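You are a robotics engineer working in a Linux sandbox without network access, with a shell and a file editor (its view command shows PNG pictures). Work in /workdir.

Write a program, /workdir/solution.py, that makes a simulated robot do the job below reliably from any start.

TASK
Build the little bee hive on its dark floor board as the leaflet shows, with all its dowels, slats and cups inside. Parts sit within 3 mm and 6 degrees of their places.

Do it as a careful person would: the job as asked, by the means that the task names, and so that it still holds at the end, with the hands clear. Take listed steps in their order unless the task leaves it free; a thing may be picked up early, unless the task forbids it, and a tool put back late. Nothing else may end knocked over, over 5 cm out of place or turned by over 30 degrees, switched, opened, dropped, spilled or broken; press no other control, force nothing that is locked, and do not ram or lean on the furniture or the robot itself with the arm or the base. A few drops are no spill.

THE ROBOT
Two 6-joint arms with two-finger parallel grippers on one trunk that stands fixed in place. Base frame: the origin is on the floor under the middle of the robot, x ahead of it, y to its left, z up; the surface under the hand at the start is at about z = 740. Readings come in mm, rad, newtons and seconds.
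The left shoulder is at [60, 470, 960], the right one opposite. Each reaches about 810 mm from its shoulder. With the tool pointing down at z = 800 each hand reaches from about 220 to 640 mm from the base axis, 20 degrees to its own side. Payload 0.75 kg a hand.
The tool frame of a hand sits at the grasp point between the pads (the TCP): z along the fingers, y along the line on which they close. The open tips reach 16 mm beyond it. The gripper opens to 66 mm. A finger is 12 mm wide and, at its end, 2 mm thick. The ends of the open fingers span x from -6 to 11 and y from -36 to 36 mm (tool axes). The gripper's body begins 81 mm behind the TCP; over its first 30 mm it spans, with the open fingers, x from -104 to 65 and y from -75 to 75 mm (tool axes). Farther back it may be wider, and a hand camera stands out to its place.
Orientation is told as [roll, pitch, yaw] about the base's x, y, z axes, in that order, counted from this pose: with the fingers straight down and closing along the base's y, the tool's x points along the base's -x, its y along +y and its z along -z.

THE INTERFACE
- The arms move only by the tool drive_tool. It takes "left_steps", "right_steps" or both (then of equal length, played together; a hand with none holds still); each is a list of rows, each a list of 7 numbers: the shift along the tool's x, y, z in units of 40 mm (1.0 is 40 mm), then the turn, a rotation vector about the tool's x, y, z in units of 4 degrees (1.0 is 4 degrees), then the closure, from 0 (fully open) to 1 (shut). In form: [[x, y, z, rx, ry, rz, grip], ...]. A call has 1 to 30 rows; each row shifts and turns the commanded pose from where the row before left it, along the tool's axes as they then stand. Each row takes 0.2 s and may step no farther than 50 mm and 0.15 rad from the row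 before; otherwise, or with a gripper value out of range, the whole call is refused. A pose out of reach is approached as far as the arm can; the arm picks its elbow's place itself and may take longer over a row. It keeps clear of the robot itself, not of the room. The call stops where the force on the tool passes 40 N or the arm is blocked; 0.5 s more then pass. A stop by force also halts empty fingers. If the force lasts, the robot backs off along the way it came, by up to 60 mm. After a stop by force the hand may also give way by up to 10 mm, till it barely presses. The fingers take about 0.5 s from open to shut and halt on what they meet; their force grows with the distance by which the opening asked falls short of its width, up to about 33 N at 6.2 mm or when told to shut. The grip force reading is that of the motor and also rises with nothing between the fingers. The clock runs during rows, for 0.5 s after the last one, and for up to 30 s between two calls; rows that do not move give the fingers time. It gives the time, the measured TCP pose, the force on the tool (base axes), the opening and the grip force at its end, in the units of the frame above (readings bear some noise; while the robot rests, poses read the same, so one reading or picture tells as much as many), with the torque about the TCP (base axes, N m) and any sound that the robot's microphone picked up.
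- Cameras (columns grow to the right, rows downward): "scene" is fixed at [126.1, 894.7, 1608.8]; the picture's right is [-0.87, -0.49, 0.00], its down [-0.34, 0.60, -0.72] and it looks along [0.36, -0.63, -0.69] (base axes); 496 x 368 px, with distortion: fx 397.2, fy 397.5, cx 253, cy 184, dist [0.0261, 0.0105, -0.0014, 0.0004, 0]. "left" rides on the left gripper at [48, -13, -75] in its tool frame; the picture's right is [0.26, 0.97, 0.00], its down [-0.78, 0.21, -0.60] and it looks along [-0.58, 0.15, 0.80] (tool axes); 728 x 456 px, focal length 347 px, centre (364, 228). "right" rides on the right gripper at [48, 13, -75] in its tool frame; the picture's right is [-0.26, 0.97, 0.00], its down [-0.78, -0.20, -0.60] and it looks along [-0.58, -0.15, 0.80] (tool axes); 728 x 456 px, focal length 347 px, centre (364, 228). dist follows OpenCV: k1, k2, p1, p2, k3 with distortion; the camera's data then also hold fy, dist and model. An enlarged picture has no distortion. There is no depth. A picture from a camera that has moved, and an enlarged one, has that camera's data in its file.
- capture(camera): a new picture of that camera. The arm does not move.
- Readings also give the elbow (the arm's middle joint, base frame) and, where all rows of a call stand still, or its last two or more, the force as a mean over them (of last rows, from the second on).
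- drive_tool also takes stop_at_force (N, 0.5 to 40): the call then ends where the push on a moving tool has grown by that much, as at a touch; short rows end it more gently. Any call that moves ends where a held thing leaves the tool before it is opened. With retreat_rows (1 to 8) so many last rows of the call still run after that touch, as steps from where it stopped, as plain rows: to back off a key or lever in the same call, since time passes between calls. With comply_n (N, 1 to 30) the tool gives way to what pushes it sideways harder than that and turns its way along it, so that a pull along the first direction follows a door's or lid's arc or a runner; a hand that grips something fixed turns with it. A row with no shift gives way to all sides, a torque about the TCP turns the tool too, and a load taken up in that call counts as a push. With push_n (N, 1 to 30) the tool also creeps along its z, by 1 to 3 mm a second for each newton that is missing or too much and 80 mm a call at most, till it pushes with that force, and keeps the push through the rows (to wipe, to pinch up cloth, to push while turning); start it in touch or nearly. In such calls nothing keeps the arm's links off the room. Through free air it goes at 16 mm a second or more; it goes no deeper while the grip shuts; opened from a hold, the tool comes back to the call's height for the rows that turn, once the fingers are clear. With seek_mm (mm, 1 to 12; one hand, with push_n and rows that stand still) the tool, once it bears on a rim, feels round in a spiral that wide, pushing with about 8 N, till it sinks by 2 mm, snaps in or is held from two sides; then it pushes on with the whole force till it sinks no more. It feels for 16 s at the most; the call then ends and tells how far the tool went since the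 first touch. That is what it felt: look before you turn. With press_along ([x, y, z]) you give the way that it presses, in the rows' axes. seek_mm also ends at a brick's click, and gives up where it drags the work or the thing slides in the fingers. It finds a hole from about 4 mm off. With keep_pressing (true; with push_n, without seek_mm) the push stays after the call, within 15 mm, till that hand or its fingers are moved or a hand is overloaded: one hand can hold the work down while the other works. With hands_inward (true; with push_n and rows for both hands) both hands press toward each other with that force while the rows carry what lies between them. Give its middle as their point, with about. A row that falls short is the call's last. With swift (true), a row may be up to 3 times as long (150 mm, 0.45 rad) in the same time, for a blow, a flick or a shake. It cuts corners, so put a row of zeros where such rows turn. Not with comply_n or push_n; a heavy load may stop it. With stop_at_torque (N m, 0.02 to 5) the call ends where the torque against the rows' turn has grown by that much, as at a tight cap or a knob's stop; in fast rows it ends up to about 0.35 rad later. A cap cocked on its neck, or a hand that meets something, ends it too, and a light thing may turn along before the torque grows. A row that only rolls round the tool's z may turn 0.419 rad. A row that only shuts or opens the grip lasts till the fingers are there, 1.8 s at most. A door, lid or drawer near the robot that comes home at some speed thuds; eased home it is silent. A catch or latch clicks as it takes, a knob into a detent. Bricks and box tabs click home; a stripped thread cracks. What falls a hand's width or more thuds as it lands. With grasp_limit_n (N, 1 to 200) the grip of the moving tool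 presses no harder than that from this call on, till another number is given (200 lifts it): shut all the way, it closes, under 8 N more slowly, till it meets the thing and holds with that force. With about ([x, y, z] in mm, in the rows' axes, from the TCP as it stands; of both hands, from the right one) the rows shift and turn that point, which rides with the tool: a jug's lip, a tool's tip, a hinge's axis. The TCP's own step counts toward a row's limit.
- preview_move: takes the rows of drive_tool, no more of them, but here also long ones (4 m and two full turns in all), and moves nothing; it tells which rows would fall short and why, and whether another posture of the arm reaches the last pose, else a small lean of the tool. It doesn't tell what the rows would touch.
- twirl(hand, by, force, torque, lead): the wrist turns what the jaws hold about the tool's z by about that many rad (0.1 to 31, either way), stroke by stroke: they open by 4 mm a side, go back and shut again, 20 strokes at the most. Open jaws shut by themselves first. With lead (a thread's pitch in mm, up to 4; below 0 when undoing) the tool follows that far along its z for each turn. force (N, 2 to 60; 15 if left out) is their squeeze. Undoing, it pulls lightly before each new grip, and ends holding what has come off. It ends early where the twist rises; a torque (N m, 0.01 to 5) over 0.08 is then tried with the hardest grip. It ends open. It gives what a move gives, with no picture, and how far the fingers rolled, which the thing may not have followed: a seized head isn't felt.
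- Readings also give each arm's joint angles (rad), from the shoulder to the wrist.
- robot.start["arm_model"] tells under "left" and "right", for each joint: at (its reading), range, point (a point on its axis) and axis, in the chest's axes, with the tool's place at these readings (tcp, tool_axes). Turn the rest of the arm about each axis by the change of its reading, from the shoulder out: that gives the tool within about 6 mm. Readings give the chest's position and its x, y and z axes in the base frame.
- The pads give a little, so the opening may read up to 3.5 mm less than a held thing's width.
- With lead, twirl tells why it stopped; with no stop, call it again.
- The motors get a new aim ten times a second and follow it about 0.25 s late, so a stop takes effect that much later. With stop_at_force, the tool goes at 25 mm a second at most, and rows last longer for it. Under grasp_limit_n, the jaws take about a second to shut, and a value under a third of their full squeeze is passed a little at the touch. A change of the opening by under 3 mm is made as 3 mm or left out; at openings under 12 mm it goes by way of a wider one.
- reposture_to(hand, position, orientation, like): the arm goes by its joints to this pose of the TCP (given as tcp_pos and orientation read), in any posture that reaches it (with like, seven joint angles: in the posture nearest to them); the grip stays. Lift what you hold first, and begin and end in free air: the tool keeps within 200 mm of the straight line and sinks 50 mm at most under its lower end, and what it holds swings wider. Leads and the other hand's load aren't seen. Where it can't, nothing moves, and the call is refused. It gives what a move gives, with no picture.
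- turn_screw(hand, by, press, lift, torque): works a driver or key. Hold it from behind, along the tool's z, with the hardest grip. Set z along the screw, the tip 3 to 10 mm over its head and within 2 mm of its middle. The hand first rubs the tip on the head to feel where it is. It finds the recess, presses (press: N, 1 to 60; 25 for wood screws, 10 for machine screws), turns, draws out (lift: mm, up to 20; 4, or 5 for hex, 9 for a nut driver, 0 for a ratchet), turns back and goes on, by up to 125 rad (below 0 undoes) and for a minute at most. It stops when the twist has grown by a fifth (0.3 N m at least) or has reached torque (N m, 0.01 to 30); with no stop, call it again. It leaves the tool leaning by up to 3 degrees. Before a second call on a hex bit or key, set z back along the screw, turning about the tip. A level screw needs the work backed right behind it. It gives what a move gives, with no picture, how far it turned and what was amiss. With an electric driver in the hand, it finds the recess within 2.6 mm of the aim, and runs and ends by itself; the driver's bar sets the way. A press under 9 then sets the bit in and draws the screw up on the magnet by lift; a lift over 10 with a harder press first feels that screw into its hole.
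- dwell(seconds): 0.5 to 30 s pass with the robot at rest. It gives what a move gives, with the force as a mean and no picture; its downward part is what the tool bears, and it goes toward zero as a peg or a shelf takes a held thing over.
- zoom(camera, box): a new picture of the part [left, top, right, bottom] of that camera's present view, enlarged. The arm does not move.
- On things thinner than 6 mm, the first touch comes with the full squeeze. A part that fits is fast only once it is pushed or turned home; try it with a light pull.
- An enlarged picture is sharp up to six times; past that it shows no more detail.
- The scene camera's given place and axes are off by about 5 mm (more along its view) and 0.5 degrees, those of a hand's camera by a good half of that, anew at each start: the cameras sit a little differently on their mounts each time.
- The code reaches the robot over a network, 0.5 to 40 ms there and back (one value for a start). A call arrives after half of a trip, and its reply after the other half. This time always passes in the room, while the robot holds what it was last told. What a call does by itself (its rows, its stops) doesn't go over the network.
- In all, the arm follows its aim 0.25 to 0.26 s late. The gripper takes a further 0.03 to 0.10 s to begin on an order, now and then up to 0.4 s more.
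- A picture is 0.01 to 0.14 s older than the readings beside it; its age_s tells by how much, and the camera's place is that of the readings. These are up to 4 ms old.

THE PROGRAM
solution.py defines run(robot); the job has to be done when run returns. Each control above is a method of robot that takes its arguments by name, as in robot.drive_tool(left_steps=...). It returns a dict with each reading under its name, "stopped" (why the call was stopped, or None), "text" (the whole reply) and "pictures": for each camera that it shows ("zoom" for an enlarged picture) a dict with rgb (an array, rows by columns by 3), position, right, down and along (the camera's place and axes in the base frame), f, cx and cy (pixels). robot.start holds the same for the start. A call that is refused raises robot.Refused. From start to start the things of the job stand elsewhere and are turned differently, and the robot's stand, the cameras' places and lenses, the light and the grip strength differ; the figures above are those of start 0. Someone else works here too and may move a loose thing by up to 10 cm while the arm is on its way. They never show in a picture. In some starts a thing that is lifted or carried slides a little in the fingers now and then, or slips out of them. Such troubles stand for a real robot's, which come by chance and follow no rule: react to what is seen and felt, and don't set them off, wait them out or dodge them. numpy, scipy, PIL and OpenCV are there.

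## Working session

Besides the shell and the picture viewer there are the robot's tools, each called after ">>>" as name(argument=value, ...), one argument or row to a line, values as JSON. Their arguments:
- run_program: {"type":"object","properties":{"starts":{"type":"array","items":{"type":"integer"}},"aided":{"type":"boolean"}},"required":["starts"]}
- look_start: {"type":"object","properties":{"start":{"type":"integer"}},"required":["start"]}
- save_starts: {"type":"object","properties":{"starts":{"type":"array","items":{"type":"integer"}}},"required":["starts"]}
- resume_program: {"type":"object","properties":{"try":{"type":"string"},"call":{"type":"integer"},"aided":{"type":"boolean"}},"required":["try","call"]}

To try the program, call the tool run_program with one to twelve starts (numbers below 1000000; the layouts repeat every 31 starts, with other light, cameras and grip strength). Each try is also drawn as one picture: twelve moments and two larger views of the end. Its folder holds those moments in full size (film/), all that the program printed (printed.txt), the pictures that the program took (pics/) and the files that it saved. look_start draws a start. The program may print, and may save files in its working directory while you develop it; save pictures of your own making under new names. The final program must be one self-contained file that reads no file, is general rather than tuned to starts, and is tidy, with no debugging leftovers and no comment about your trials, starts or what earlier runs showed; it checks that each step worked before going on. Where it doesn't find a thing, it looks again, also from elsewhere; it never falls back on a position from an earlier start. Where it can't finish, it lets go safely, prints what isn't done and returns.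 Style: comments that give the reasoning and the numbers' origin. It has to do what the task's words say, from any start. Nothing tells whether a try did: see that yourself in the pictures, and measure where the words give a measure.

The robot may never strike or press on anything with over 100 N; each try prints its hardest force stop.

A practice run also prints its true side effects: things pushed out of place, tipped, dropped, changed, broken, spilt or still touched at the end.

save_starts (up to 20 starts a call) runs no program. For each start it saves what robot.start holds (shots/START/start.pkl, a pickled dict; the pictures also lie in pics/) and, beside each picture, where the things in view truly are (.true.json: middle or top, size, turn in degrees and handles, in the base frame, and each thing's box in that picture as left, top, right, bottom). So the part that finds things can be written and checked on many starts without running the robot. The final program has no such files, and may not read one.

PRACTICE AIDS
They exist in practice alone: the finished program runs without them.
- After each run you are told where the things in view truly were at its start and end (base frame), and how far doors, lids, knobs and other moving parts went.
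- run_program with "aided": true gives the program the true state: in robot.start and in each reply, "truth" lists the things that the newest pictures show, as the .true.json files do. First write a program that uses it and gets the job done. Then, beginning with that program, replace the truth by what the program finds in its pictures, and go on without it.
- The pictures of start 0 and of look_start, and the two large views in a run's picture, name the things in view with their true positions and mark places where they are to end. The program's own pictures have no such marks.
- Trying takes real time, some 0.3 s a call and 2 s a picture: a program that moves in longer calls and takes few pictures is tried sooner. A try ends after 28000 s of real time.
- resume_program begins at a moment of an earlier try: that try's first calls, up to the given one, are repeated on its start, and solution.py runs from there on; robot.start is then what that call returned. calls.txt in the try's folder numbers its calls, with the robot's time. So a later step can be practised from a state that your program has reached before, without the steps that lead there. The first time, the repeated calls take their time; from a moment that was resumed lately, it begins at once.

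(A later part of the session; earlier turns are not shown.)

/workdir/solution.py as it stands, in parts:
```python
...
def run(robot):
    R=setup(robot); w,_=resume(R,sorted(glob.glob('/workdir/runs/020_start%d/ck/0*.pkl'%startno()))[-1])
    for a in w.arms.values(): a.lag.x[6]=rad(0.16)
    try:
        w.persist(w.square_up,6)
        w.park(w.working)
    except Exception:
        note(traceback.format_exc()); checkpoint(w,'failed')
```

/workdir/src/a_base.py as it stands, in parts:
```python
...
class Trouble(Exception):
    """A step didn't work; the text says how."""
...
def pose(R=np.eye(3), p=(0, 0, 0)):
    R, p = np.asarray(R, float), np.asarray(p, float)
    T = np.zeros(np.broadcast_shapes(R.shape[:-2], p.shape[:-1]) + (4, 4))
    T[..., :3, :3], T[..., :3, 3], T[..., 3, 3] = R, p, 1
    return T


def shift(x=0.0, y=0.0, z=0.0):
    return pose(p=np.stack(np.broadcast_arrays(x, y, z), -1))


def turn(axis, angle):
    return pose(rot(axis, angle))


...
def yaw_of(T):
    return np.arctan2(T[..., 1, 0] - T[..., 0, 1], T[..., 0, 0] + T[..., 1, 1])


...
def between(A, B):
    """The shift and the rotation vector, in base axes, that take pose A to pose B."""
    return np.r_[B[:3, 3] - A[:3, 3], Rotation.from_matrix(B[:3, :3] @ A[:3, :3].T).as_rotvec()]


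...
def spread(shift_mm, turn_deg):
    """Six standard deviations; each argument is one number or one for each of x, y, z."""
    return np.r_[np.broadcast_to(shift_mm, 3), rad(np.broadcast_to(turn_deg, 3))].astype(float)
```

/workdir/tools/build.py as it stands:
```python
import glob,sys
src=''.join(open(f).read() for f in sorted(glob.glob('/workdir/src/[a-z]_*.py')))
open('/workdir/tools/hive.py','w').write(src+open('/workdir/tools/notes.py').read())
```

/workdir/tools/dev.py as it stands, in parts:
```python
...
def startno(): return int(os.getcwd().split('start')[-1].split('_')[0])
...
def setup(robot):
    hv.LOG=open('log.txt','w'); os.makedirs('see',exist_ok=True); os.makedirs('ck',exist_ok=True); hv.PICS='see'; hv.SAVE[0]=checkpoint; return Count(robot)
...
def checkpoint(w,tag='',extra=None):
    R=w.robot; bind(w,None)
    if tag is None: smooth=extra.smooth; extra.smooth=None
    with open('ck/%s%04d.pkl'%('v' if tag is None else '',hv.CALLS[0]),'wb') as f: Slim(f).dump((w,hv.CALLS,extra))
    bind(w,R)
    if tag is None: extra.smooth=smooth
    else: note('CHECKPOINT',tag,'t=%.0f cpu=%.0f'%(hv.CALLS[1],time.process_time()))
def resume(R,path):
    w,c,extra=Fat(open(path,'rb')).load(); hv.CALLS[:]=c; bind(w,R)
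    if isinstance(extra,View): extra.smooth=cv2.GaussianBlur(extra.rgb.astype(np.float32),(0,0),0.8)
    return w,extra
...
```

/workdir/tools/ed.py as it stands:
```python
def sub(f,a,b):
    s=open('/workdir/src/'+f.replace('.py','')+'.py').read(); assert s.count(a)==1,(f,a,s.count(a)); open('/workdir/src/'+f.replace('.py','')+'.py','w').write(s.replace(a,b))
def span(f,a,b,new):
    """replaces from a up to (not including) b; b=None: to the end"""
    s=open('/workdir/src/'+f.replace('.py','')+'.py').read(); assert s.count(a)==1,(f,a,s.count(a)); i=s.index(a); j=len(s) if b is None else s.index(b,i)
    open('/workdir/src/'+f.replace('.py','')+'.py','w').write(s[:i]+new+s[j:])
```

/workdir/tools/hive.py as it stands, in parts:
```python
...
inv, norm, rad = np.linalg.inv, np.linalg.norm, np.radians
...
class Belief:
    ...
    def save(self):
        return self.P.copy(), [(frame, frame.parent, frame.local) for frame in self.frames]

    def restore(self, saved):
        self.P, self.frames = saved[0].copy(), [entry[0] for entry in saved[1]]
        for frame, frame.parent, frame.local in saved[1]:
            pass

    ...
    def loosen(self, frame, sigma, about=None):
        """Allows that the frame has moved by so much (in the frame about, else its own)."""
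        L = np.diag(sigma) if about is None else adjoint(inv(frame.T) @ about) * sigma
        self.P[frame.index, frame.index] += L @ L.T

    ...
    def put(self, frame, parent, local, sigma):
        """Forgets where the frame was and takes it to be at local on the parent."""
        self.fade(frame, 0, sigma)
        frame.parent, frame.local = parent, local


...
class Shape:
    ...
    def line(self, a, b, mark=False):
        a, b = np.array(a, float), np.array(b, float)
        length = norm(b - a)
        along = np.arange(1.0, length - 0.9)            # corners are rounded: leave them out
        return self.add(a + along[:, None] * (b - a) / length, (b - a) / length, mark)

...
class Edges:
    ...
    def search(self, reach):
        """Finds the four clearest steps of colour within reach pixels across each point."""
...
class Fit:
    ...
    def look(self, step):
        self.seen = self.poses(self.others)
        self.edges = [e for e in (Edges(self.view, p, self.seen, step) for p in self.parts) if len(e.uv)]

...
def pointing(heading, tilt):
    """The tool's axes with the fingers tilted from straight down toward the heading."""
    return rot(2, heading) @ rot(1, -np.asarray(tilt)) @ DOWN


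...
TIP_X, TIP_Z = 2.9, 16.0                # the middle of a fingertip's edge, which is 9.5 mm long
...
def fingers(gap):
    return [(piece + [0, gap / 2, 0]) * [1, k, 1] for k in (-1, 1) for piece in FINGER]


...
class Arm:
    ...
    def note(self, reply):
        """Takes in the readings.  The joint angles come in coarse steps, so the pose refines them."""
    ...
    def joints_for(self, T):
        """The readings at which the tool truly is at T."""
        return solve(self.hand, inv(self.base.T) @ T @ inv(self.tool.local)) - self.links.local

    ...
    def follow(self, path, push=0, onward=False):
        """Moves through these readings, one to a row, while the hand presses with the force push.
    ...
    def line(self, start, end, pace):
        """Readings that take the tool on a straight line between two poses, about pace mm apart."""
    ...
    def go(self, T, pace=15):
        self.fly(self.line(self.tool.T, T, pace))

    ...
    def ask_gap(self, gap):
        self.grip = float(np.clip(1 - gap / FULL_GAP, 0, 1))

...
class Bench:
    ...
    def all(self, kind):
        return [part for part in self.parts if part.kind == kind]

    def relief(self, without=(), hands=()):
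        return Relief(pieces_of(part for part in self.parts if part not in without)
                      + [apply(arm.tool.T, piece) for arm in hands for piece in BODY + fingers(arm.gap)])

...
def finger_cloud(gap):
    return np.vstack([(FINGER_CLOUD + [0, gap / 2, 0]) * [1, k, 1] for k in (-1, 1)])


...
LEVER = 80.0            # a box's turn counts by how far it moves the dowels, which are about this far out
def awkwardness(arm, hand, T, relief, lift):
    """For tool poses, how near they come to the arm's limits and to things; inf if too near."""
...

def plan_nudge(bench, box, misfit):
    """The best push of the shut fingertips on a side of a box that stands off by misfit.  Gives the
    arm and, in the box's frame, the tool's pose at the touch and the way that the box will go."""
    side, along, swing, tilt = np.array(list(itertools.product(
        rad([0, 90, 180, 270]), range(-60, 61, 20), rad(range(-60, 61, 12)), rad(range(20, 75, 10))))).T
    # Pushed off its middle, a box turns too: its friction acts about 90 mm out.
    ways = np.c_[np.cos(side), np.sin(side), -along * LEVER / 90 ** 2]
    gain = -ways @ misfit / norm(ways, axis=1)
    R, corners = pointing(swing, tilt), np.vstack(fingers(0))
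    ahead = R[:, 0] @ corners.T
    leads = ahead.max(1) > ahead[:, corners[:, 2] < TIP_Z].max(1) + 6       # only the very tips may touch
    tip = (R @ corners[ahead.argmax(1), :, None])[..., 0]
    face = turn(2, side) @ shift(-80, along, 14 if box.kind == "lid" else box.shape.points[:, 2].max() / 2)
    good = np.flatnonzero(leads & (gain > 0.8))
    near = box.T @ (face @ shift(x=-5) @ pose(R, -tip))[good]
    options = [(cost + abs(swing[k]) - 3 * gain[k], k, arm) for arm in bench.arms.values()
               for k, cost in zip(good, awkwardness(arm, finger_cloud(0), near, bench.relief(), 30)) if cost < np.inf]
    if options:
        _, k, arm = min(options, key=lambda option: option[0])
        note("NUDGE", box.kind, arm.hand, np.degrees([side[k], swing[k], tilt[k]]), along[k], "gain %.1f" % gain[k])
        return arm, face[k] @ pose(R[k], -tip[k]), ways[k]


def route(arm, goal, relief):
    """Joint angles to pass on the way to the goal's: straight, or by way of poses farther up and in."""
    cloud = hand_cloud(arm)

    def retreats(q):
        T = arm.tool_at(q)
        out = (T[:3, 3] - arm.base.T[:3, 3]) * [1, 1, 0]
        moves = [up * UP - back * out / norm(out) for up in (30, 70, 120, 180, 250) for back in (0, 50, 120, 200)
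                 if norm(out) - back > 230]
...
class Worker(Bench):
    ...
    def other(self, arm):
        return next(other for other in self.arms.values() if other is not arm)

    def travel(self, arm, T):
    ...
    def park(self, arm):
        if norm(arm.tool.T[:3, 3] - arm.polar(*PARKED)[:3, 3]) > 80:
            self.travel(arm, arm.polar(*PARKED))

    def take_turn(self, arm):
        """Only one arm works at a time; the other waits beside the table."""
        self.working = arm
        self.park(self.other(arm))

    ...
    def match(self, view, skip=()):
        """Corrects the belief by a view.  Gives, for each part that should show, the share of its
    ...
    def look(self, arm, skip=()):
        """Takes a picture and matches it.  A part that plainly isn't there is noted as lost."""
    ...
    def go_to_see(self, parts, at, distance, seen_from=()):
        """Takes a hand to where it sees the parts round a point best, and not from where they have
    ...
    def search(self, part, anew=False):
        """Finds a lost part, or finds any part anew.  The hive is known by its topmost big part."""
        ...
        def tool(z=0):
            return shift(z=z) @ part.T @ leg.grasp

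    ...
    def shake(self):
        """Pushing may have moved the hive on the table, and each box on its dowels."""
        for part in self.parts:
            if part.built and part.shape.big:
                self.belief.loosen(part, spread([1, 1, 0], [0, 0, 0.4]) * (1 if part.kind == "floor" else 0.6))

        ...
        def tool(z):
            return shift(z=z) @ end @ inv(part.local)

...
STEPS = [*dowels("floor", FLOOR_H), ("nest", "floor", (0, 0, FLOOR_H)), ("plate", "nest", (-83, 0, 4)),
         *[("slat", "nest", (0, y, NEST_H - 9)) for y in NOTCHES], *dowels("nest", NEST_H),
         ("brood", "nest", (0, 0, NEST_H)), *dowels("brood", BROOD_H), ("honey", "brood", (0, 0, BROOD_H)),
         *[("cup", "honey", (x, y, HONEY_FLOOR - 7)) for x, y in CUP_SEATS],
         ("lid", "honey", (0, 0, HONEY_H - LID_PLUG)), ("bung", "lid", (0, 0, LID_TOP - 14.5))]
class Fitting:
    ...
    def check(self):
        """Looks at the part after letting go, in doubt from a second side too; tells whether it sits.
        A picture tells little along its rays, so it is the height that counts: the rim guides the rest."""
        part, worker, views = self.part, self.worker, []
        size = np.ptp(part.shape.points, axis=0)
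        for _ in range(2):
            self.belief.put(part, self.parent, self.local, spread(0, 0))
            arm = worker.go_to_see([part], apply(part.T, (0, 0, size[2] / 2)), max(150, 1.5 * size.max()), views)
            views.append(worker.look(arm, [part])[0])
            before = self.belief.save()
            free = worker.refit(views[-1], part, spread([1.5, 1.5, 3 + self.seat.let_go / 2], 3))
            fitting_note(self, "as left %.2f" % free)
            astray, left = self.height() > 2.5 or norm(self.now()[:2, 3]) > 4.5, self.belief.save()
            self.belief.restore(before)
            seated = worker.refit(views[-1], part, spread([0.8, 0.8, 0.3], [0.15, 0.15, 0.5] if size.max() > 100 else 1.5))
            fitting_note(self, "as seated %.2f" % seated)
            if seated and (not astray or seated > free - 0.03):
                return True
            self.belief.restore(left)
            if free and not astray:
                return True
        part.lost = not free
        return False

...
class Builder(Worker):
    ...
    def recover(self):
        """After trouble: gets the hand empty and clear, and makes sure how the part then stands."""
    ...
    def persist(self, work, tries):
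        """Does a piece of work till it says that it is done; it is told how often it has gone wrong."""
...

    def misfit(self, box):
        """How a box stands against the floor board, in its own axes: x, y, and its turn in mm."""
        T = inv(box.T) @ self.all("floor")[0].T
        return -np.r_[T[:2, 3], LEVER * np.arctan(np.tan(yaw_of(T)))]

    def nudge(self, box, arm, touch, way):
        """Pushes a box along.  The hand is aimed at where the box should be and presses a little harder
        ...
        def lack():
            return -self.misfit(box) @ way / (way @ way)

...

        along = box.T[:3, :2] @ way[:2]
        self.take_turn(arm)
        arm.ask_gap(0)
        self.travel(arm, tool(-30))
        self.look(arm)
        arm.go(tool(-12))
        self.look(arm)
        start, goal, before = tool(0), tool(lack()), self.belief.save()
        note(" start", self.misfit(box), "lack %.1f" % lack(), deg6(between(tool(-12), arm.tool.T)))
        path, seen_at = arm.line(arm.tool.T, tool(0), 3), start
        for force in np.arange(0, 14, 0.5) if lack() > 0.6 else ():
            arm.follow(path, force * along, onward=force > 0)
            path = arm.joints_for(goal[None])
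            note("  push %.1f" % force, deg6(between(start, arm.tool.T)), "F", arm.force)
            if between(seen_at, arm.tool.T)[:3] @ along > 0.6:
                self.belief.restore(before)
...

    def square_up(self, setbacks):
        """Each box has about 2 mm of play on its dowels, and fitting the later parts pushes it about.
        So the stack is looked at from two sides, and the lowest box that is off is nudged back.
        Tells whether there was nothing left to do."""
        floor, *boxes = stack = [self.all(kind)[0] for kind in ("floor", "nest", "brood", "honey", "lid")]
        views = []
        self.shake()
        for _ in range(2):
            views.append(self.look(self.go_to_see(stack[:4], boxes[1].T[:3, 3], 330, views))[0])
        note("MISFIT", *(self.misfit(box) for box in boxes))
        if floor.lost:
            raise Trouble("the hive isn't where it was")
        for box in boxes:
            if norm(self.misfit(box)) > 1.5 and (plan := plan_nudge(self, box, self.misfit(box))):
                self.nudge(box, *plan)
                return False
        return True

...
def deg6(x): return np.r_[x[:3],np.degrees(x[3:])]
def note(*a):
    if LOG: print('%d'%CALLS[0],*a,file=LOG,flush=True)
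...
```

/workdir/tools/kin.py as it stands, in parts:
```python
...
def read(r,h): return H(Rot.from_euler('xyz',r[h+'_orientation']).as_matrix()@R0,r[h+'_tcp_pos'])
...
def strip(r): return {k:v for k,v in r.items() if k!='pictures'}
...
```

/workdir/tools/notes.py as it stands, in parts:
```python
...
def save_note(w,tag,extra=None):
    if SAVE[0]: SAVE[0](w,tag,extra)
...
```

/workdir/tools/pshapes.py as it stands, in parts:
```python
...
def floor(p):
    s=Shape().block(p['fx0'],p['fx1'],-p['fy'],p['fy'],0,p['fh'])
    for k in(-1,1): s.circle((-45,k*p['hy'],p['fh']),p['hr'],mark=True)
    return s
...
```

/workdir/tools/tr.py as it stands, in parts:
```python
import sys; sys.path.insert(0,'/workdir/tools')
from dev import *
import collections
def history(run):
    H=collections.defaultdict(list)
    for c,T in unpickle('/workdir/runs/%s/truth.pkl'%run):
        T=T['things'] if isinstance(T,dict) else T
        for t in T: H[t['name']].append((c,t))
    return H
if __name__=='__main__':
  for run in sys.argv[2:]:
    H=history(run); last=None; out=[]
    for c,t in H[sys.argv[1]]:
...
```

```bash
cd /workdir && cut -c1-170 runs/023_start4/log.txt | head -120; python3 tools/tr.py "honey box" 023_start4; python3 tools/tr.py "brood box" 023_start4;  python3 tools/tr.py "nest box" 023_start4; python3 tools/tr.py "hive floor" 023_start4
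```

```text
635 travel left 15 [-1.8  0.5  1.1  0.1  0.0 -0.1]
636   see square_up ne80/164 li83/145 br91/137 ho89/131 fl84/129 re67/53 pl76/59
638 travel left 11 [-0.7  0.9 -0.8 -0.2  0.4  0.1]
639   see square_up ne79/157 li75/231 br85/148 ho91/144 fl83/118 re65/29 pl85/58 bu72/18
639 MISFIT [-0.9 -0.1  0.2] [-2.5 -0.2  0.4] [-3.5  0.3  0.7] [ 3.2 -0.4  0.8]
639 NUDGE brood left [ 0.0  0.0 50.0] 20.0 gain 2.5
640 travel left 17 [-0.0  0.8 -0.1 -0.1 -0.2 -0.1]
641   see nudge ne88/241 li82/21 br97/159 ho95/73 fl86/30 tr96/27 pl74/160
643   see nudge ne92/166 li75/11 br98/171 ho91/35 fl93/20 tr99/6 pl81/137
643  start [-2.2 -0.5  0.5] lack 2.2 [ 0.1  1.4 -0.3 -0.4  0.1  0.1]
644   push 0.0 [-0.6  0.1  0.3  0.0 -0.1 -0.0] F [-3.8  5.3  0.3]
645   push 0.5 [-0.5 -1.1 -0.3  0.1  0.1 -0.2] F [-4.2  4.8  1.0]
646   push 1.0 [-0.5 -1.4 -0.2  0.1  0.1 -0.3] F [-3.9  5.7  0.9]
647   push 1.5 [-0.5 -1.5 -0.1  0.1  0.1 -0.3] F [-4.3  5.8  1.1]
648   push 2.0 [-0.5 -1.5 -0.1  0.1  0.1 -0.3] F [-4.6  4.8  0.8]
649   push 2.5 [-0.3 -2.0 -0.2  0.0  0.1 -0.3] F [-2.9  2.8  0.2]
650   push 3.0 [-0.2 -2.0 -0.2  0.0  0.1 -0.3] F [-2.5  3.1  0.9]
651   push 3.5 [ 0.0 -2.5  0.5  0.1 -0.1 -0.5] F [-4.8  4.5  0.1]
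652   push 4.0 [ 0.0 -2.5  0.5  0.1 -0.2 -0.5] F [-4.3  2.3  0.2]
653   push 4.5 [ 0.0 -2.6  0.5  0.1 -0.2 -0.6] F [-3.6  2.0  1.2]
654   push 5.0 [ 0.0 -2.6  0.5  0.1 -0.2 -0.6] F [-4.1  2.5  1.2]
655   push 5.5 [ 0.0 -2.9  0.4  0.1 -0.2 -0.6] F [-2.5 -0.5  1.0]
656   push 6.0 [ 0.3 -2.6  0.8  0.2 -0.3 -0.6] F [-3.4  2.3  0.8]
657   push 6.5 [ 0.3 -2.3  0.9  0.3 -0.3 -0.5] F [-5.2  4.6  0.7]
658   push 7.0 [ 0.4 -2.4  0.9  0.3 -0.3 -0.5] F [-5.4  4.6  0.5]
659   push 7.5 [ 0.4 -2.5  0.9  0.2 -0.3 -0.5] F [-4.6  4.6  1.1]
660   push 8.0 [ 0.4 -2.6  1.0  0.2 -0.3 -0.5] F [-5.3  4.3  1.6]
661   push 8.5 [ 0.4 -2.7  1.0  0.2 -0.3 -0.5] F [-5.6  4.1  1.1]
662   push 9.0 [ 0.4 -2.8  1.0  0.2 -0.3 -0.6] F [-6.5  4.5  0.8]
663   push 9.5 [ 0.3 -3.0  1.1  0.2 -0.3 -0.6] F [-6.0  4.4 -0.2]
664   push 10.0 [ 0.5 -3.3  1.4  0.2 -0.4 -0.6] F [-5.9  6.0  1.3]
665   push 10.5 [ 1.1 -2.9  2.1  0.2 -0.5 -0.5] F [-4.9  4.1  1.1]
666   see nudge ne94/122 li84/9 br96/177 ho91/38 fl96/13 pl86/118
666   now [-0.3 -0.5 -0.2] lack 0.3
670 travel left 24 [-0.1 -0.3 -0.7 -0.0  0.2  0.1]
671   see square_up ne79/179 li88/142 br92/137 ho97/119 fl83/128 re67/54 pl78/60
673 travel left 11 [ 0.8  0.1 -0.2 -0.2  0.1  0.2]
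674   see square_up ne82/178 li75/238 br89/148 ho91/144 fl84/116 re77/24 pl84/60 bu76/19
674 MISFIT [-0.8 -0.2  0.2] [-1.1 -0.1  0.0] [-2.3  0.5  0.4] [1.7 0.4 0.2]
674 NUDGE honey left [ 0.0  0.0 40.0] 20.0 gain 2.3
675 travel left 15 [ 0.4  1.5 -0.7 -0.2 -0.2  0.0]
676   see nudge ne99/66 li92/73 br96/177 ho97/137 fl86/11 tr96/10 pl90/80
678   see nudge ne99/45 li86/81 br99/169 ho95/158 pl98/8
678  start [-2.4  0.6  0.3] lack 2.3 [ 0.2  1.4  0.5 -0.1  0.0  0.2]
679   push 0.0 [-0.9 -1.0  0.5 -0.1  0.0  0.0] F [-4.0  6.7 -0.6]
680   push 0.5 [-0.7 -2.5  0.1 -0.2  0.2 -0.1] F [-5.3  7.3  0.1]
681   push 1.0 [-0.7 -2.7  0.4 -0.2  0.2 -0.1] F [-4.9  6.6  0.2]
682   push 1.5 [-0.4 -3.2  0.9 -0.2  0.3 -0.2] F [-6.1  6.0 -0.2]
683   push 2.0 [-0.1 -3.1  1.1 -0.1  0.2 -0.2] F [-4.9  3.9  0.1]
684   push 2.5 [-0.1 -3.2  1.1 -0.1  0.1 -0.2] F [-5.5  6.2  0.8]
685   push 3.0 [-0.1 -3.3  1.1 -0.2  0.1 -0.3] F [-4.7  4.4  0.4]
686   push 3.5 [-0.1 -3.3  1.2 -0.1  0.1 -0.3] F [-5.4  5.1 -0.2]
687   push 4.0 [-0.1 -3.3  1.1 -0.1  0.1 -0.3] F [-5.0  6.2 -0.5]
688   push 4.5 [-0.1 -3.4  0.7 -0.1  0.1 -0.3] F [-5.9  5.8  0.0]
689   push 5.0 [ 0.0 -3.5  0.8 -0.1  0.1 -0.3] F [-5.6  6.0  0.9]
690   push 5.5 [ 0.5 -3.8  1.4 -0.1 -0.0 -0.4] F [-6.1  6.9 -0.2]
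691   push 6.0 [ 0.6 -3.8  1.5 -0.1 -0.0 -0.4] F [-5.2  5.3 -0.3]
692   see nudge ne98/30 li96/65 br95/161 ho95/164
692   now [-1.4  0.7 -0.2] lack 1.3
693   push 6.5 [ 1.7 -3.4  1.7  0.0 -1.0 -0.6] F [-3.6  1.2  1.0]
694   see nudge ne99/25 li88/81 br96/155 ho95/168
694   now [-0.0  0.7 -0.2] lack 0.0
697 travel left 21 [-0.2 -1.5  0.5  0.4 -0.1 -0.1]
698   see square_up ne81/178 li89/143 br93/134 ho96/120 fl84/129 re63/53 pl76/60
700 travel left 11 [-2.2 -1.3 -1.2 -0.0  0.3  0.0]
701   see square_up ne82/183 li76/230 br82/152 ho92/144 fl84/115 re64/30 pl85/62 bu80/18
701 MISFIT [-0.8 -0.2  0.2] [-0.8 -0.0 -0.0] [-0.1  0.8 -0.3] [-0.7  0.7 -0.3]
702 travel left 20 [-0.6 -1.8 -1.8 -0.2 -0.3  0.1]
023_start4 636:546 -30 902 -90 | 666:1 0 0 0 | 692:2 0 0 0 | 694:4 0 0 0
023_start4 636:547 -30 855 -90 | 666:1 0 0 0
023_start4 636:543 -30 800 -90
023_start4 636:542 -30 755 -90
```

```bash
cd /workdir && python3 - <<'E'
import sys,re; sys.path.insert(0,'/workdir/tools')
from ed import *
span('j_job','        start, goal, before = tool(0), tool(lack()), self.belief.save()','    def square_up(','''        path, goal, seen_at, before = arm.line(arm.tool.T, tool(0), 3), tool(lack()), tool(-0.6), self.belief.save()
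        start = tool(0)  # dev
        note(" start", self.misfit(box), "lack %.1f" % lack(), deg6(between(tool(-12), arm.tool.T)))
        for force in np.arange(0, 18, 0.4):         # the whole stack slides at about 14 N
            if lack() < 0.5:
                break
            arm.follow(path, force * along, onward=force > 0)
            path = arm.joints_for(goal[None])
            note("  push %.1f" % force, deg6(between(start, arm.tool.T)), "F", arm.force)
            if between(seen_at, arm.tool.T)[:3] @ along > 0.6:
                self.belief.restore(before)
                self.shake()
                self.belief.loosen(arm.tool, spread(1, 0.3))
                self.belief.loosen(box, spread(1.5 * np.abs(way) * [1, 1, 0], [0, 0, 0.6]))
                seen_at = arm.tool.T
                self.look(arm)
                note("  now", self.misfit(box), "lack %.1f" % lack())
        arm.go(tool(-30), 10)

''')
E
python3 tools/build.py
```

```text
(no output)
```

>>> resume_program(
  try="020_start14",
  call=663,
  aided=true,
)

```text
start 14: the program ran to its end; ended at 1127 s after 74 calls; force stops 0; side effects: none; picture: runs/024_start14/film.png
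truly, at the start (base frame, mm): nest box middle [612.0, 330.0, 770.0], turned -91.0 degrees; brood box middle [515.0, 593.0, 765.0], turned -66.0 degrees; honey box middle [676.0, -154.0, 762.0], turned -75.0 degrees; hive lid middle [552.0, -460.0, 759.0], turned -80.0 degrees; hive dowel middle [328.0, 76.0, 755.0], turned -25.0 degrees; hive dowel middle [569.0, 226.0, 755.0], turned -4.0 degrees; hive dowel middle [432.0, 431.0, 755.0], turned -55.0 degrees; hive dowel middle [507.0, 215.0, 755.0], turned 64.0 degrees; hive dowel middle [315.0, 447.0, 755.0], turned 170.0 degrees; hive dowel middle [417.0, 29.0, 755.0], turned 142.0 degrees; entrance plate middle [332.0, 320.0, 765.0], turned 47.0 degrees; bamboo slat middle [490.0, -134.0, 756.0], turned -104.0 degrees; bamboo slat middle [480.0, -174.0, 756.0], turned -104.0 degrees; bamboo slat middle [470.0, -214.0, 756.0], turned -104.0 degrees; feeder cup middle [330.0, -322.0, 753.0], turned 135.0 degrees; feeder cup middle [355.0, -267.0, 753.0], turned 0.0 degrees
truly, at the end (base frame, mm): nest box middle [544.0, 69.0, 800.0], turned -90.0 degrees; brood box middle [550.0, 69.0, 855.0], turned -90.0 degrees; honey box middle [549.0, 70.0, 902.0], turned -90.0 degrees; hive lid middle [549.0, 71.0, 939.0], turned -90.0 degrees; entrance plate middle [458.0, 69.0, 799.0], turned -90.0 degrees; vent bung middle [550.0, 70.0, 941.0], turned 15.0 degrees
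```

>>> resume_program(
  try="020_start3",
  call=614,
  aided=true,
)

```text
start 3: the program ran to its end; ended at 1074 s after 111 calls; force stops 0; side effects: none; picture: runs/025_start3/film.png
truly, at the start (base frame, mm): nest box middle [611.0, 231.0, 770.0], turned -5.0 degrees; brood box middle [569.0, 453.0, 765.0], turned 158.0 degrees; honey box middle [582.0, -189.0, 762.0], turned -94.0 degrees; hive lid middle [626.0, -421.0, 759.0], turned -67.0 degrees; hive dowel middle [327.0, 342.0, 755.0], turned -167.0 degrees; hive dowel middle [357.0, 340.0, 755.0], turned 132.0 degrees; hive dowel middle [413.0, 98.0, 755.0], turned 21.0 degrees; hive dowel middle [425.0, 424.0, 755.0], turned 41.0 degrees; hive dowel middle [336.0, 261.0, 755.0], turned 129.0 degrees; hive dowel middle [311.0, -75.0, 755.0], turned 179.0 degrees; entrance plate middle [410.0, 353.0, 765.0], turned 0.0 degrees; bamboo slat middle [408.0, -149.0, 756.0], turned -105.0 degrees; bamboo slat middle [397.0, -188.0, 756.0], turned -105.0 degrees; bamboo slat middle [386.0, -228.0, 756.0], turned -105.0 degrees; feeder cup middle [461.0, -415.0, 753.0], turned 97.0 degrees; feeder cup middle [465.0, -319.0, 753.0], turned 55.0 degrees
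truly, at the end (base frame, mm): nest box middle [544.0, 19.0, 800.0], turned -90.0 degrees; brood box middle [550.0, 19.0, 855.0], turned -90.0 degrees; honey box middle [550.0, 18.0, 902.0], turned -90.0 degrees; hive lid middle [550.0, 19.0, 939.0], turned -90.0 degrees; entrance plate middle [458.0, 20.0, 799.0], turned -91.0 degrees; vent bung middle [551.0, 19.0, 941.0], turned 109.0 degrees
```

```bash
cd /workdir && cat > tools/nl.sh <<'E'
#!/bin/bash
grep -E "MISFIT|NUDGE| start | now |TROUBLE|Error" -B1 runs/$1/log.txt | grep -E "MISFIT|NUDGE| start | now |TROUBLE|Error|push" | cut -c1-130 | head -${2:-60}
for n in "hive floor" "nest box" "brood box" "honey box" "hive lid"; do python3 tools/tr.py "$n" $1 | sed -E "s/^[^ ]+/$n/"; done
E
chmod +x tools/nl.sh; tools/nl.sh 024_start14; tools/nl.sh 025_start3
```

```text
669 MISFIT [-1.2 -0.2  0.4] [-2.2  2.2  1.2] [-3.1  3.4  1.7] [ 3.0 -3.2  1.4]
669 NUDGE brood left [ 0.0  0.0 30.0] 60.0 gain 2.5
673  start [-2.1  1.9  1.1] lack 2.0 [-1.1  1.7  0.1  0.0 -0.1  0.1]
683   now [-1.3  1.3  0.5] lack 1.2
686   now [-1.5  1.2  0.5] lack 1.3
691   now [ 0.2  1.0 -0.2] lack -0.3
698 MISFIT [-1.0 -0.5  0.4] [-0.6  1.7 -0.1] [-0.2  1.7  1.0] [ 0.6 -2.1  0.6]
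698 NUDGE brood left [270.0   0.0  40.0] 0.0 gain 1.7
702  start [-0.2  1.0 -0.1] lack 1.0 [-0.2 -0.7  1.5  0.1 -0.0 -0.0]
729   now [-0.1 -1.0  0.1] lack -1.0
736 MISFIT [-1.0 -0.7  0.2] [-0.8  0.1  0.1] [-0.5  0.5  1.1] [ 0.6 -1.0  0.7]
hive floor 
nest box 666:544 69 800 -90
brood box 666:548 71 855 -89 | 683:1 0 0 -1 | 691:2 0 0 -1 | 729:2 -2 0 -1
honey box 666:547 73 902 -89 | 683:1 0 0 0 | 686:1 -1 0 0 | 691:2 -1 0 -1 | 729:2 -3 0 -1
hive lid 666:547 73 939 -89 | 683:1 0 0 0 | 691:2 -1 0 -1 | 729:2 -2 0 -1
620 MISFIT [-1.4 -0.2 -0.1] [-2.4  0.7 -0.0] [-2.1  2.6  0.8] [-1.9  3.2  0.7]
620 NUDGE brood left [ 0.0  0.0 30.0] 0.0 gain 2.4
624  start [-1.9  0.6 -0.0] lack 1.9 [ 0.0 -0.3 -0.1 -0.1 -0.1  0.2]
639   now [-0.8  0.2 -0.5] lack 0.8
653   now [ 1.4  0.3 -0.1] lack -1.4
660 MISFIT [-0.6 -0.3 -0.2] [ 0.5  0.9 -0.1] [0.8 2.4 0.8] [0.8 2.7 0.7]
660 NUDGE honey left [270.0   0.0  50.0] 40.0 gain 2.5
664  start [0.9 2.1 0.8] lack 2.1 [-0.6 -1.0  1.2  0.1  0.2  0.1]
672   now [1.1 1.3 0.5] lack 1.3
675   now [1.3 0.7 0.5] lack 0.8
690   now [ 1.8 -0.7 -0.0] lack -0.6
697 MISFIT [-0.5 -0.4 -0.3] [ 0.1  1.6 -0.5] [ 1.8 -0.6 -0.0] [ 0.3  1.0 -0.7]
697 NUDGE brood left [270.0   0.0  30.0] -40.0 gain 1.7
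701  start [ 0.6  0.7 -0.6] lack 0.8 [-0.3  0.2  0.3  0.3  0.3 -0.0]
717   now [ 0.5 -1.4  0.5] lack -1.3
724 MISFIT [-0.5 -0.3 -0.3] [-0.2 -0.0 -0.0] [ 1.0 -1.0  0.3] [ 0.4 -0.5 -0.3]
hive floor 
nest box 617:544 20 800 -90 | 717:0 -1 0 0
brood box 617:547 20 855 -90 | 639:2 0 0 0 | 653:4 0 0 0 | 717:3 -1 0 0
honey box 617:548 22 902 -90 | 639:1 0 0 0 | 653:3 0 0 0 | 675:3 -1 0 0 | 690:3 -2 0 -1 | 717:2 -4 0 0
hive lid 617:547 23 939 -90 | 639:1 0 0 0 | 653:3 0 0 0 | 672:3 -1 0 0 | 690:3 -3 0 -1 | 717:3 -4 0 0
```

```bash
cd /workdir && awk '$1>=700 && $1<=731' runs/024_start14/log.txt | cut -c1-130; awk '$1>=624 && $1<=655' runs/025_start3/log.txt | cut -c1-130
```

```text
700   see nudge ne97/139 br98/129 ho90/43 fl88/67
702   see nudge ne99/130 br97/164 ho91/46 fl83/28
702  start [-0.2  1.0 -0.1] lack 1.0 [-0.2 -0.7  1.5  0.1 -0.0 -0.0]
703   push 0.0 [ 0.2  0.8 -0.9  0.1 -0.1  0.2] F [-5.0  2.4  0.7]
704   push 0.4 [ 0.6  0.8 -0.9  0.2 -0.1  0.2] F [-4.9  2.5  0.0]
705   push 0.8 [ 0.8  0.8 -1.0  0.2 -0.0  0.4] F [-5.3  2.3  0.3]
706   push 1.2 [ 1.0  0.7 -1.1  0.2 -0.1  0.4] F [-5.0  2.7 -0.1]
707   push 1.6 [ 0.6  0.4 -2.1  0.3  0.2  0.3] F [-5.6  3.3  1.3]
708   push 2.0 [ 0.8  0.4 -2.0  0.2  0.1  0.3] F [-5.3  3.9  1.6]
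709   push 2.4 [ 0.9  0.4 -1.9  0.2  0.1  0.3] F [-5.8  4.3  1.2]
710   push 2.8 [ 0.9  0.5 -1.9  0.2  0.1  0.3] F [-1.3  2.2  0.6]
711   push 3.2 [ 1.0  0.5 -1.9  0.2  0.1  0.3] F [-1.5  2.8  0.2]
712   push 3.6 [ 1.0  0.5 -1.9  0.2  0.1  0.3] F [-4.1  3.6 -0.2]
713   push 4.0 [ 1.0  0.6 -2.0  0.2  0.1  0.3] F [-3.6  4.1  0.4]
714   push 4.4 [ 1.1  0.6 -2.0  0.2  0.1  0.3] F [-4.5  4.9  0.7]
715   push 4.8 [ 1.2  0.6 -1.9  0.2  0.1  0.3] F [-3.6  3.8 -0.5]
716   push 5.2 [ 1.8  0.5 -0.8 -0.2  0.1  0.4] F [-3.7  3.9  0.4]
717   push 5.6 [ 1.7  0.5 -0.7 -0.2  0.1  0.4] F [-5.1  3.3  0.9]
718   push 6.0 [ 1.6  0.5 -0.6 -0.2  0.2  0.3] F [-5.7  4.8  0.1]
719   push 6.4 [ 2.4  0.5 -0.0 -0.3  0.1  0.3] F [-5.6  4.8  0.4]
720   push 6.8 [ 2.5  0.5  0.1 -0.3  0.1  0.3] F [-4.7  4.4  0.4]
721   push 7.2 [ 2.7  0.5  0.3 -0.3  0.0  0.4] F [-5.7  5.8 -0.1]
722   push 7.6 [ 2.8  0.5  0.3 -0.3  0.0  0.4] F [-5.0  4.7 -0.4]
723   push 8.0 [ 2.9  0.5  0.5 -0.3 -0.0  0.4] F [-4.5  4.0  0.8]
724   push 8.4 [ 3.0  0.5  0.5 -0.3 -0.0  0.4] F [-4.6  5.9  0.9]
725   push 8.8 [ 3.1  0.5  0.5 -0.3  0.0  0.5] F [-3.6  5.0  1.1]
726   push 9.2 [ 3.5  0.6  0.2 -0.3 -0.0  0.5] F [-2.3  3.4 -0.2]
727   push 9.6 [ 3.6  0.6  0.2 -0.3 -0.0  0.6] F [-1.0  4.0  0.6]
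728   push 10.0 [ 3.8 -0.7  1.6 -0.9  0.1  0.9] F [-2.7  4.0  0.3]
729   see nudge ne97/121 br99/185 ho95/22 fl92/16
729   now [-0.1 -1.0  0.1] lack -1.0
624   see nudge ne86/281 br97/162 ho93/44 fl89/62 tr96/41 pl82/210
624  start [-1.9  0.6 -0.0] lack 1.9 [ 0.0 -0.3 -0.1 -0.1 -0.1  0.2]
625   push 0.0 [-1.0 -0.3 -0.2 -0.2  0.1  0.1] F [-3.9  5.0  0.8]
626   push 0.4 [-0.8 -1.0 -0.4 -0.1  0.3 -0.1] F [-4.9  5.9 -0.1]
627   push 0.8 [-0.8 -1.1 -0.4 -0.1  0.3 -0.1] F [-4.7  5.0  0.6]
628   push 1.2 [-0.7 -1.5 -0.3 -0.2  0.3 -0.1] F [-3.8  1.9  1.0]
629   push 1.6 [-0.9 -1.9 -0.6 -0.3  0.3 -0.2] F [-3.7  0.9  0.6]
630   push 2.0 [-0.9 -2.0 -0.7 -0.3  0.3 -0.2] F [-2.2  0.1  0.7]
631   push 2.4 [-0.8 -2.0 -0.7 -0.3  0.2 -0.3] F [-3.2  1.3 -0.2]
632   push 2.8 [-0.9 -2.0 -0.8 -0.2  0.2 -0.3] F [-4.2  4.4  0.3]
633   push 3.2 [-0.9 -2.0 -0.8 -0.1  0.2 -0.4] F [-5.2  3.5  0.4]
634   push 3.6 [-0.9 -2.0 -0.8 -0.1  0.2 -0.4] F [-5.7  3.9  1.1]
635   push 4.0 [-0.8 -2.1 -0.8 -0.1  0.2 -0.5] F [-6.0  4.4  0.6]
636   push 4.4 [-0.8 -2.1 -0.8 -0.1  0.2 -0.5] F [-4.6  1.5  0.5]
637   push 4.8 [-0.8 -2.3 -0.8 -0.1  0.2 -0.5] F [-4.0  0.9  0.3]
638   push 5.2 [ 0.2 -2.0 -0.2  0.1 -0.2 -0.7] F [-3.6  1.0  0.1]
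639   see nudge ne86/268 br98/179 ho94/37 fl90/33 tr98/22 pl82/181
639   now [-0.8  0.2 -0.5] lack 0.8
640   push 5.6 [ 0.2 -2.3  0.1  0.2 -0.3 -0.7] F [-3.6  0.1  0.9]
641   push 6.0 [ 0.6 -0.6 -2.7  0.5 -0.5 -0.9] F [-1.3 -1.3  1.0]
642   push 6.4 [ 0.4  0.2 -3.2  0.6 -0.4 -0.9] F [-2.8  2.0  0.7]
643   push 6.8 [ 0.5  1.3 -3.5  0.8 -0.2 -0.6] F [-5.0  4.8  0.1]
644   push 7.2 [ 0.5  1.6 -3.6  0.8 -0.1 -0.6] F [-4.7  3.7 -0.2]
645   push 7.6 [ 0.5  1.6 -3.6  0.8 -0.1 -0.5] F [-5.8  4.6  1.1]
646   push 8.0 [ 0.5  1.5 -3.6  0.8 -0.1 -0.5] F [-6.4  4.8  0.2]
647   push 8.4 [ 0.6  1.5 -3.9  0.8 -0.1 -0.6] F [-6.7  5.4  0.7]
648   push 8.8 [ 0.6  1.3 -3.8  0.8 -0.1 -0.6] F [-5.3  2.0 -0.2]
649   push 9.2 [ 0.6  1.4 -3.9  0.9 -0.1 -0.7] F [-5.8  3.1  0.1]
650   push 9.6 [ 0.6  1.3 -3.9  0.9 -0.1 -0.7] F [-4.6  2.9  0.6]
651   push 10.0 [ 0.6  1.3 -3.9  0.9 -0.1 -0.8] F [-6.5  3.8 -0.4]
652   push 10.4 [ 2.2  0.5 -3.1  0.6 -0.6 -0.6] F [-3.5 -0.4  1.2]
653   see nudge ne87/269 br96/181 ho79/26 fl91/29 tr93/22 pl88/162
653   now [ 1.4  0.3 -0.1] lack -1.4
```

```bash
cd /workdir && python3 - <<'E'
import sys,re; sys.path.insert(0,'/workdir/tools')
from ed import *
span('h_plan','def plan_nudge(bench, box, misfit):','def route(','''def misfits(boxes, floor):
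    """How each box stands against the floor board: x, y, and its turn in mm at LEVER from its middle."""
    T = inv(floor.T) @ np.array([box.T for box in boxes])
    return np.c_[T[:, :2, 3], LEVER * yaw_of(T)]


def lacking(boxes, floor, ways):
    """How far the first box should go along each way.  Those on it ride along, and mustn't go too far."""
    lack = -misfits(boxes, floor) @ ways.T / (ways * ways).sum(-1)
    return (lack[0] + lack.min(0)) / 2


def plan_nudge(bench, boxes, floor):
    """The best push of the shut fingertips on a side of the first box, if one is worth while.  Gives
    the arm and, in the box's frame, the tool's pose at the touch and the way that the box will go."""
    side, along, swing, tilt = np.array(list(itertools.product(
        rad([0, 90, 180, 270]), range(-60, 61, 20), rad(range(-60, 61, 12)), rad(range(20, 75, 10))))).T
    # Pushed off its middle, a box turns too: its friction acts about 90 mm out.
    box, ways = boxes[0], np.c_[np.cos(side), np.sin(side), -along * LEVER / 90 ** 2]
    gain = lacking(boxes, floor, ways) * norm(ways, axis=1)
    R, corners = pointing(swing, tilt), np.vstack(fingers(0))
    ahead = R[:, 0] @ corners.T
    leads = ahead.max(1) > ahead[:, corners[:, 2] < TIP_Z].max(1) + 6       # only the very tips may touch
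    tip = (R @ corners[ahead.argmax(1), :, None])[..., 0]
    face = turn(2, side) @ shift(-80, along, box.shape.points[0, 2] / 2 + box.shape.blocks[0, 1, 2] / 2)
    good = np.flatnonzero(leads & (gain > 1.3))
    near = box.T @ (face @ shift(x=-5) @ pose(R, -tip))[good]
    options = [(cost + abs(swing[k]) - 3 * gain[k], k, arm) for arm in bench.arms.values()
               for k, cost in zip(good, awkwardness(arm, finger_cloud(0), near, bench.relief(), 30)) if cost < np.inf]
    if options:
        _, k, arm = min(options, key=lambda option: option[0])
        note("NUDGE", box.kind, arm.hand, np.degrees([side[k], swing[k], tilt[k]]), along[k], "gain %.1f" % gain[k])
        return arm, face[k] @ pose(R[k], -tip[k]), ways[k]


''')
sub('h_plan','box.shape.points[0, 2] / 2 + box.shape.blocks[0, 1, 2] / 2','box.shape.blocks[0, :, 2].mean()')
span('j_job','    def misfit(self, box):',None,'''    def nudge(self, boxes, floor, arm, touch, way):
        """Pushes the first box along.  The hand is aimed at where the box should be, and presses a little
        harder each time, since the arm is softer than the box's friction.  Its camera tells when to stop:
        a bit early, as the joints break free in jerks of up to 2 mm."""
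        def tool(ahead):
            return pose(p=ahead * along) @ boxes[0].T @ touch

        along = boxes[0].T[:3, :2] @ way[:2]
        self.take_turn(arm)
        arm.ask_gap(0)
        self.travel(arm, tool(-30))
        self.look(arm)
        arm.go(tool(-12))
        self.look(arm)
        path, goal = arm.line(arm.tool.T, tool(0), 3), arm.joints_for(tool(lacking(boxes, floor, way))[None])
        seen_at, before = tool(-0.6), self.belief.save()
        start = tool(0)  # dev
        note(" start", *misfits(boxes, floor), "lack %.1f" % lacking(boxes, floor, way))
        for force in np.arange(0, 18, 0.4):         # the whole stack slides at about 14 N
            if lacking(boxes, floor, way) < 0.9:
                break
            arm.follow(goal if force else path, force * along, onward=force > 0)
            note("  push %.1f" % force, deg6(between(start, arm.tool.T)), "F", arm.force)
            if between(seen_at, arm.tool.T)[:3] @ along > 0.6:
                self.belief.restore(before)
                self.shake()
                self.belief.loosen(arm.tool, spread(1, 0.3))
                self.belief.loosen(boxes[0], spread(1.5 * np.abs(way) * [1, 1, 0], [0, 0, 0.6]))
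                seen_at = arm.tool.T
                self.look(arm)
                note("  now", *misfits(boxes, floor), "lack %.1f" % lacking(boxes, floor, way))
        arm.go(tool(-30), 10)

    def inspect(self, floor, boxes):
        """Looks at the stack twice with each hand: what one side's pictures get amiss, the other's undo."""
        for hand in (self.working, self.other(self.working)):
            self.working, views = hand, []
            for _ in range(2):
                views.append(self.look(self.go_to_see([floor, *boxes[:3]], boxes[1].T[:3, 3], 330, views))[0])
                note("MISFIT", self.working.hand, *misfits(boxes, floor))
        if floor.lost:
            raise Trouble("the hive isn't where it was")

    def square_up(self):
        """Each box has about 2 mm of play on its dowels, and fitting the later parts pushes it about.
        So the lowest box that is off is nudged back, till all stand square over the floor board."""
        floor, *boxes = [self.all(kind)[0] for kind in ("floor", "nest", "brood", "honey", "lid")]

        def improve(_):
            self.shake()
            self.inspect(floor, boxes)
            for k, misfit in enumerate(misfits(boxes, floor)):
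                if norm(misfit) > 1.6 and (plan := plan_nudge(self, boxes[k:], floor)):
                    self.nudge(boxes[k:], floor, *plan)
                    return False
            return True

        self.persist(improve, 8)
        off = norm(misfits(boxes, floor)[:, :2], axis=1)
        if off.max() > 3:
            raise Trouble("the %s stands %.1f mm off" % (boxes[np.argmax(off)].kind, off.max()))

    def finish(self):
        """Leaves both hands empty and clear of the work."""
        def withdraw(_):
            self.recover()
            for arm in (self.working, self.other(self.working)):
                self.park(arm)
            return True

        for part in self.parts:
            part.lost = False
        self.persist(withdraw, 3)


def run(robot):
    builder = Builder(robot)
    tasks = [("find the parts", builder.survey, ()), *(("fit a " + step[0], builder.put_in, step) for step in STEPS),
             ("square up the stack", builder.square_up, ())]
    try:
        while tasks:
            tasks[0][1](*tasks[0][2])
            checkpoint_note(builder, tasks)
            del tasks[0]
        print("The hive is built.")
    except Trouble as trouble:
        note("FAILED", trouble)
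        print("Stopped, as %s.  Not done: %s." % (trouble, ", ".join(task[0] for task in tasks)))
    try:
        builder.finish()
    except Trouble as trouble:
        print("The hands couldn't be cleared away, as %s." % trouble)
''')
sub('j_job','''        size = np.ptp(part.shape.points, axis=0)
        for _ in range(2):
''','''        size = np.ptp(part.shape.points, axis=0)
        self.local, self.spin = self.local @ inv(self.spin), np.eye(4)      # it looks the same without that turn
        for _ in range(2):
''')
s=open('tools/notes.py').read()
s+='''def checkpoint_note(w,tasks):
    k=len(STEPS)+1-len(tasks)
    if k<0: note('PARTS',' '.join(p.kind for p in w.parts))
    save_note(w,'survey' if k<0 else 'step %d'%k)
    if hasattr(w.robot,'limit'): w.robot.limit=CALLS[0]+500
'''
open('tools/notes.py','w').write(s)
E
cat > tools/final.py <<'E'
"""writes the self-contained program, without the development notes"""
import glob,re,sys,ast
src=''.join(open(f).read().rstrip('\n')+'\n\n' for f in sorted(glob.glob('/workdir/src/[a-z]_*.py')))
lines=[l for l in src.split('\n') if not re.match(r'\s*(\w+_)?note\(',l) and not l.endswith('# dev')]
src='\n'.join(lines).rstrip('\n')+'\n'
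src=re.sub(r'\n{2,}(# -{20,}\n# [^-])',r'\n\n\n\1',src)
ast.parse(src)
for k,l in enumerate(src.split('\n')):
    if len(l)>120: print('long',k+1,len(l),l.strip()[:60])
    if re.search(r'(?<![.\w])(?<!def )(\w+_)?note\(|deg6',l): print('note',k+1,l)
open(sys.argv[1] if len(sys.argv)>1 else '/workdir/final.py','w').write(src); print(src.count('\n'),'lines')
E
cat > tools/job_dev.py <<'E'
import sys; sys.path.insert(0,'/workdir/tools')
from dev import *
import traceback
def run(robot):
    try:
        hv.run(setup(robot))
    except Exception:
        note(traceback.format_exc())
E
cat > tools/sq_dev.py <<'E'
import sys; sys.path.insert(0,'/workdir/tools')
from dev import *
import traceback,glob
def run(robot):
    R=setup(robot); w,_=resume(R,sorted(glob.glob('/workdir/runs/020_start%d/ck/0*.pkl'%startno()))[-1])
    for a in w.arms.values(): a.lag.x[6]=rad(0.16)
    lid,bung=w.all('lid')[0],w.all('bung')[0]
    if lid.local[0,0]<0:
        for p,l in ((lid,lid.local@turn(2,np.pi)),(bung,turn(2,np.pi)@bung.local)): w.belief.put(p,p.parent,l,spread([.7,.7,.1],[.1,.1,.4]))
    try:
        w.square_up()
        w.finish()
    except Exception:
        note(traceback.format_exc()); checkpoint(w,'failed')
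E
python3 tools/build.py; python3 tools/final.py; python3 -m pyflakes final.py 2>&1 | head; cp tools/sq_dev.py solution.py
```

```text
long 369 121 honey = box_shape(HONEY_H, "white").bulk(-60, 60, -60, 60, 0
long 748 122 near = pose(p=best[:3, 3]) @ turn(2, yaw_of(best)) @ upright
long 1172 122 guesses = sorted((guess for p in palettes for guess in candi
long 1177 139 if len(found) < wanted and (kind == "rest" or score > 0.25 +
long 1178 124 part = self.confirm(kind, T, views, spread([off, off, 0.1], 
long 1690 125 hovers = np.array([tool(clear + up) @ shift(z=-back) for up,
long 1758 123 self.belief.put(part, None, upright(*part.T[:2, 3], TABLE, y
long 1774 123 def __init__(self, depth, lean=(0, 0), moves=((0, 0, 0, 0),)
long 1775 124 self.depth, self.over, self.let_go, self.within, self.stir =
long 1789 124 slat=Seat(9, (2, 10), [(-4.5, -4.5, 0, 0), (-4.5, 2, -2, 1.2
long 1859 128 if norm((apply(self.part.T, corners) - apply(start @ self.pa
long 1902 123 seated = worker.refit(views[-1], part, spread([0.8, 0.8, 0.3
long 1956 130 low = min(apply(stance @ inv(part.local), how.fingers)[:, 2]
2096 lines
python3.13: No module named pyflakes
```

>>> resume_program(
  try="020_start3",
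  call=614,
  aided=true,
)

```text
start 3: the program ran to its end; ended at 1147 s after 107 calls; force stops 0; side effects: none; picture: runs/026_start3/film.png
truly, at the start (base frame, mm): nest box middle [611.0, 231.0, 770.0], turned -5.0 degrees; brood box middle [569.0, 453.0, 765.0], turned 158.0 degrees; honey box middle [582.0, -189.0, 762.0], turned -94.0 degrees; hive lid middle [626.0, -421.0, 759.0], turned -67.0 degrees; hive dowel middle [327.0, 342.0, 755.0], turned -167.0 degrees; hive dowel middle [357.0, 340.0, 755.0], turned 132.0 degrees; hive dowel middle [413.0, 98.0, 755.0], turned 21.0 degrees; hive dowel middle [425.0, 424.0, 755.0], turned 41.0 degrees; hive dowel middle [336.0, 261.0, 755.0], turned 129.0 degrees; hive dowel middle [311.0, -75.0, 755.0], turned 179.0 degrees; entrance plate middle [410.0, 353.0, 765.0], turned 0.0 degrees; bamboo slat middle [408.0, -149.0, 756.0], turned -105.0 degrees; bamboo slat middle [397.0, -188.0, 756.0], turned -105.0 degrees; bamboo slat middle [386.0, -228.0, 756.0], turned -105.0 degrees; feeder cup middle [461.0, -415.0, 753.0], turned 97.0 degrees; feeder cup middle [465.0, -319.0, 753.0], turned 55.0 degrees
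truly, at the end (base frame, mm): nest box middle [544.0, 20.0, 800.0], turned -90.0 degrees; brood box middle [549.0, 20.0, 855.0], turned -91.0 degrees; honey box middle [549.0, 21.0, 902.0], turned -90.0 degrees; hive lid middle [549.0, 20.0, 939.0], turned -90.0 degrees; entrance plate middle [458.0, 20.0, 799.0], turned -91.0 degrees; vent bung middle [549.0, 20.0, 941.0], turned 110.0 degrees
```

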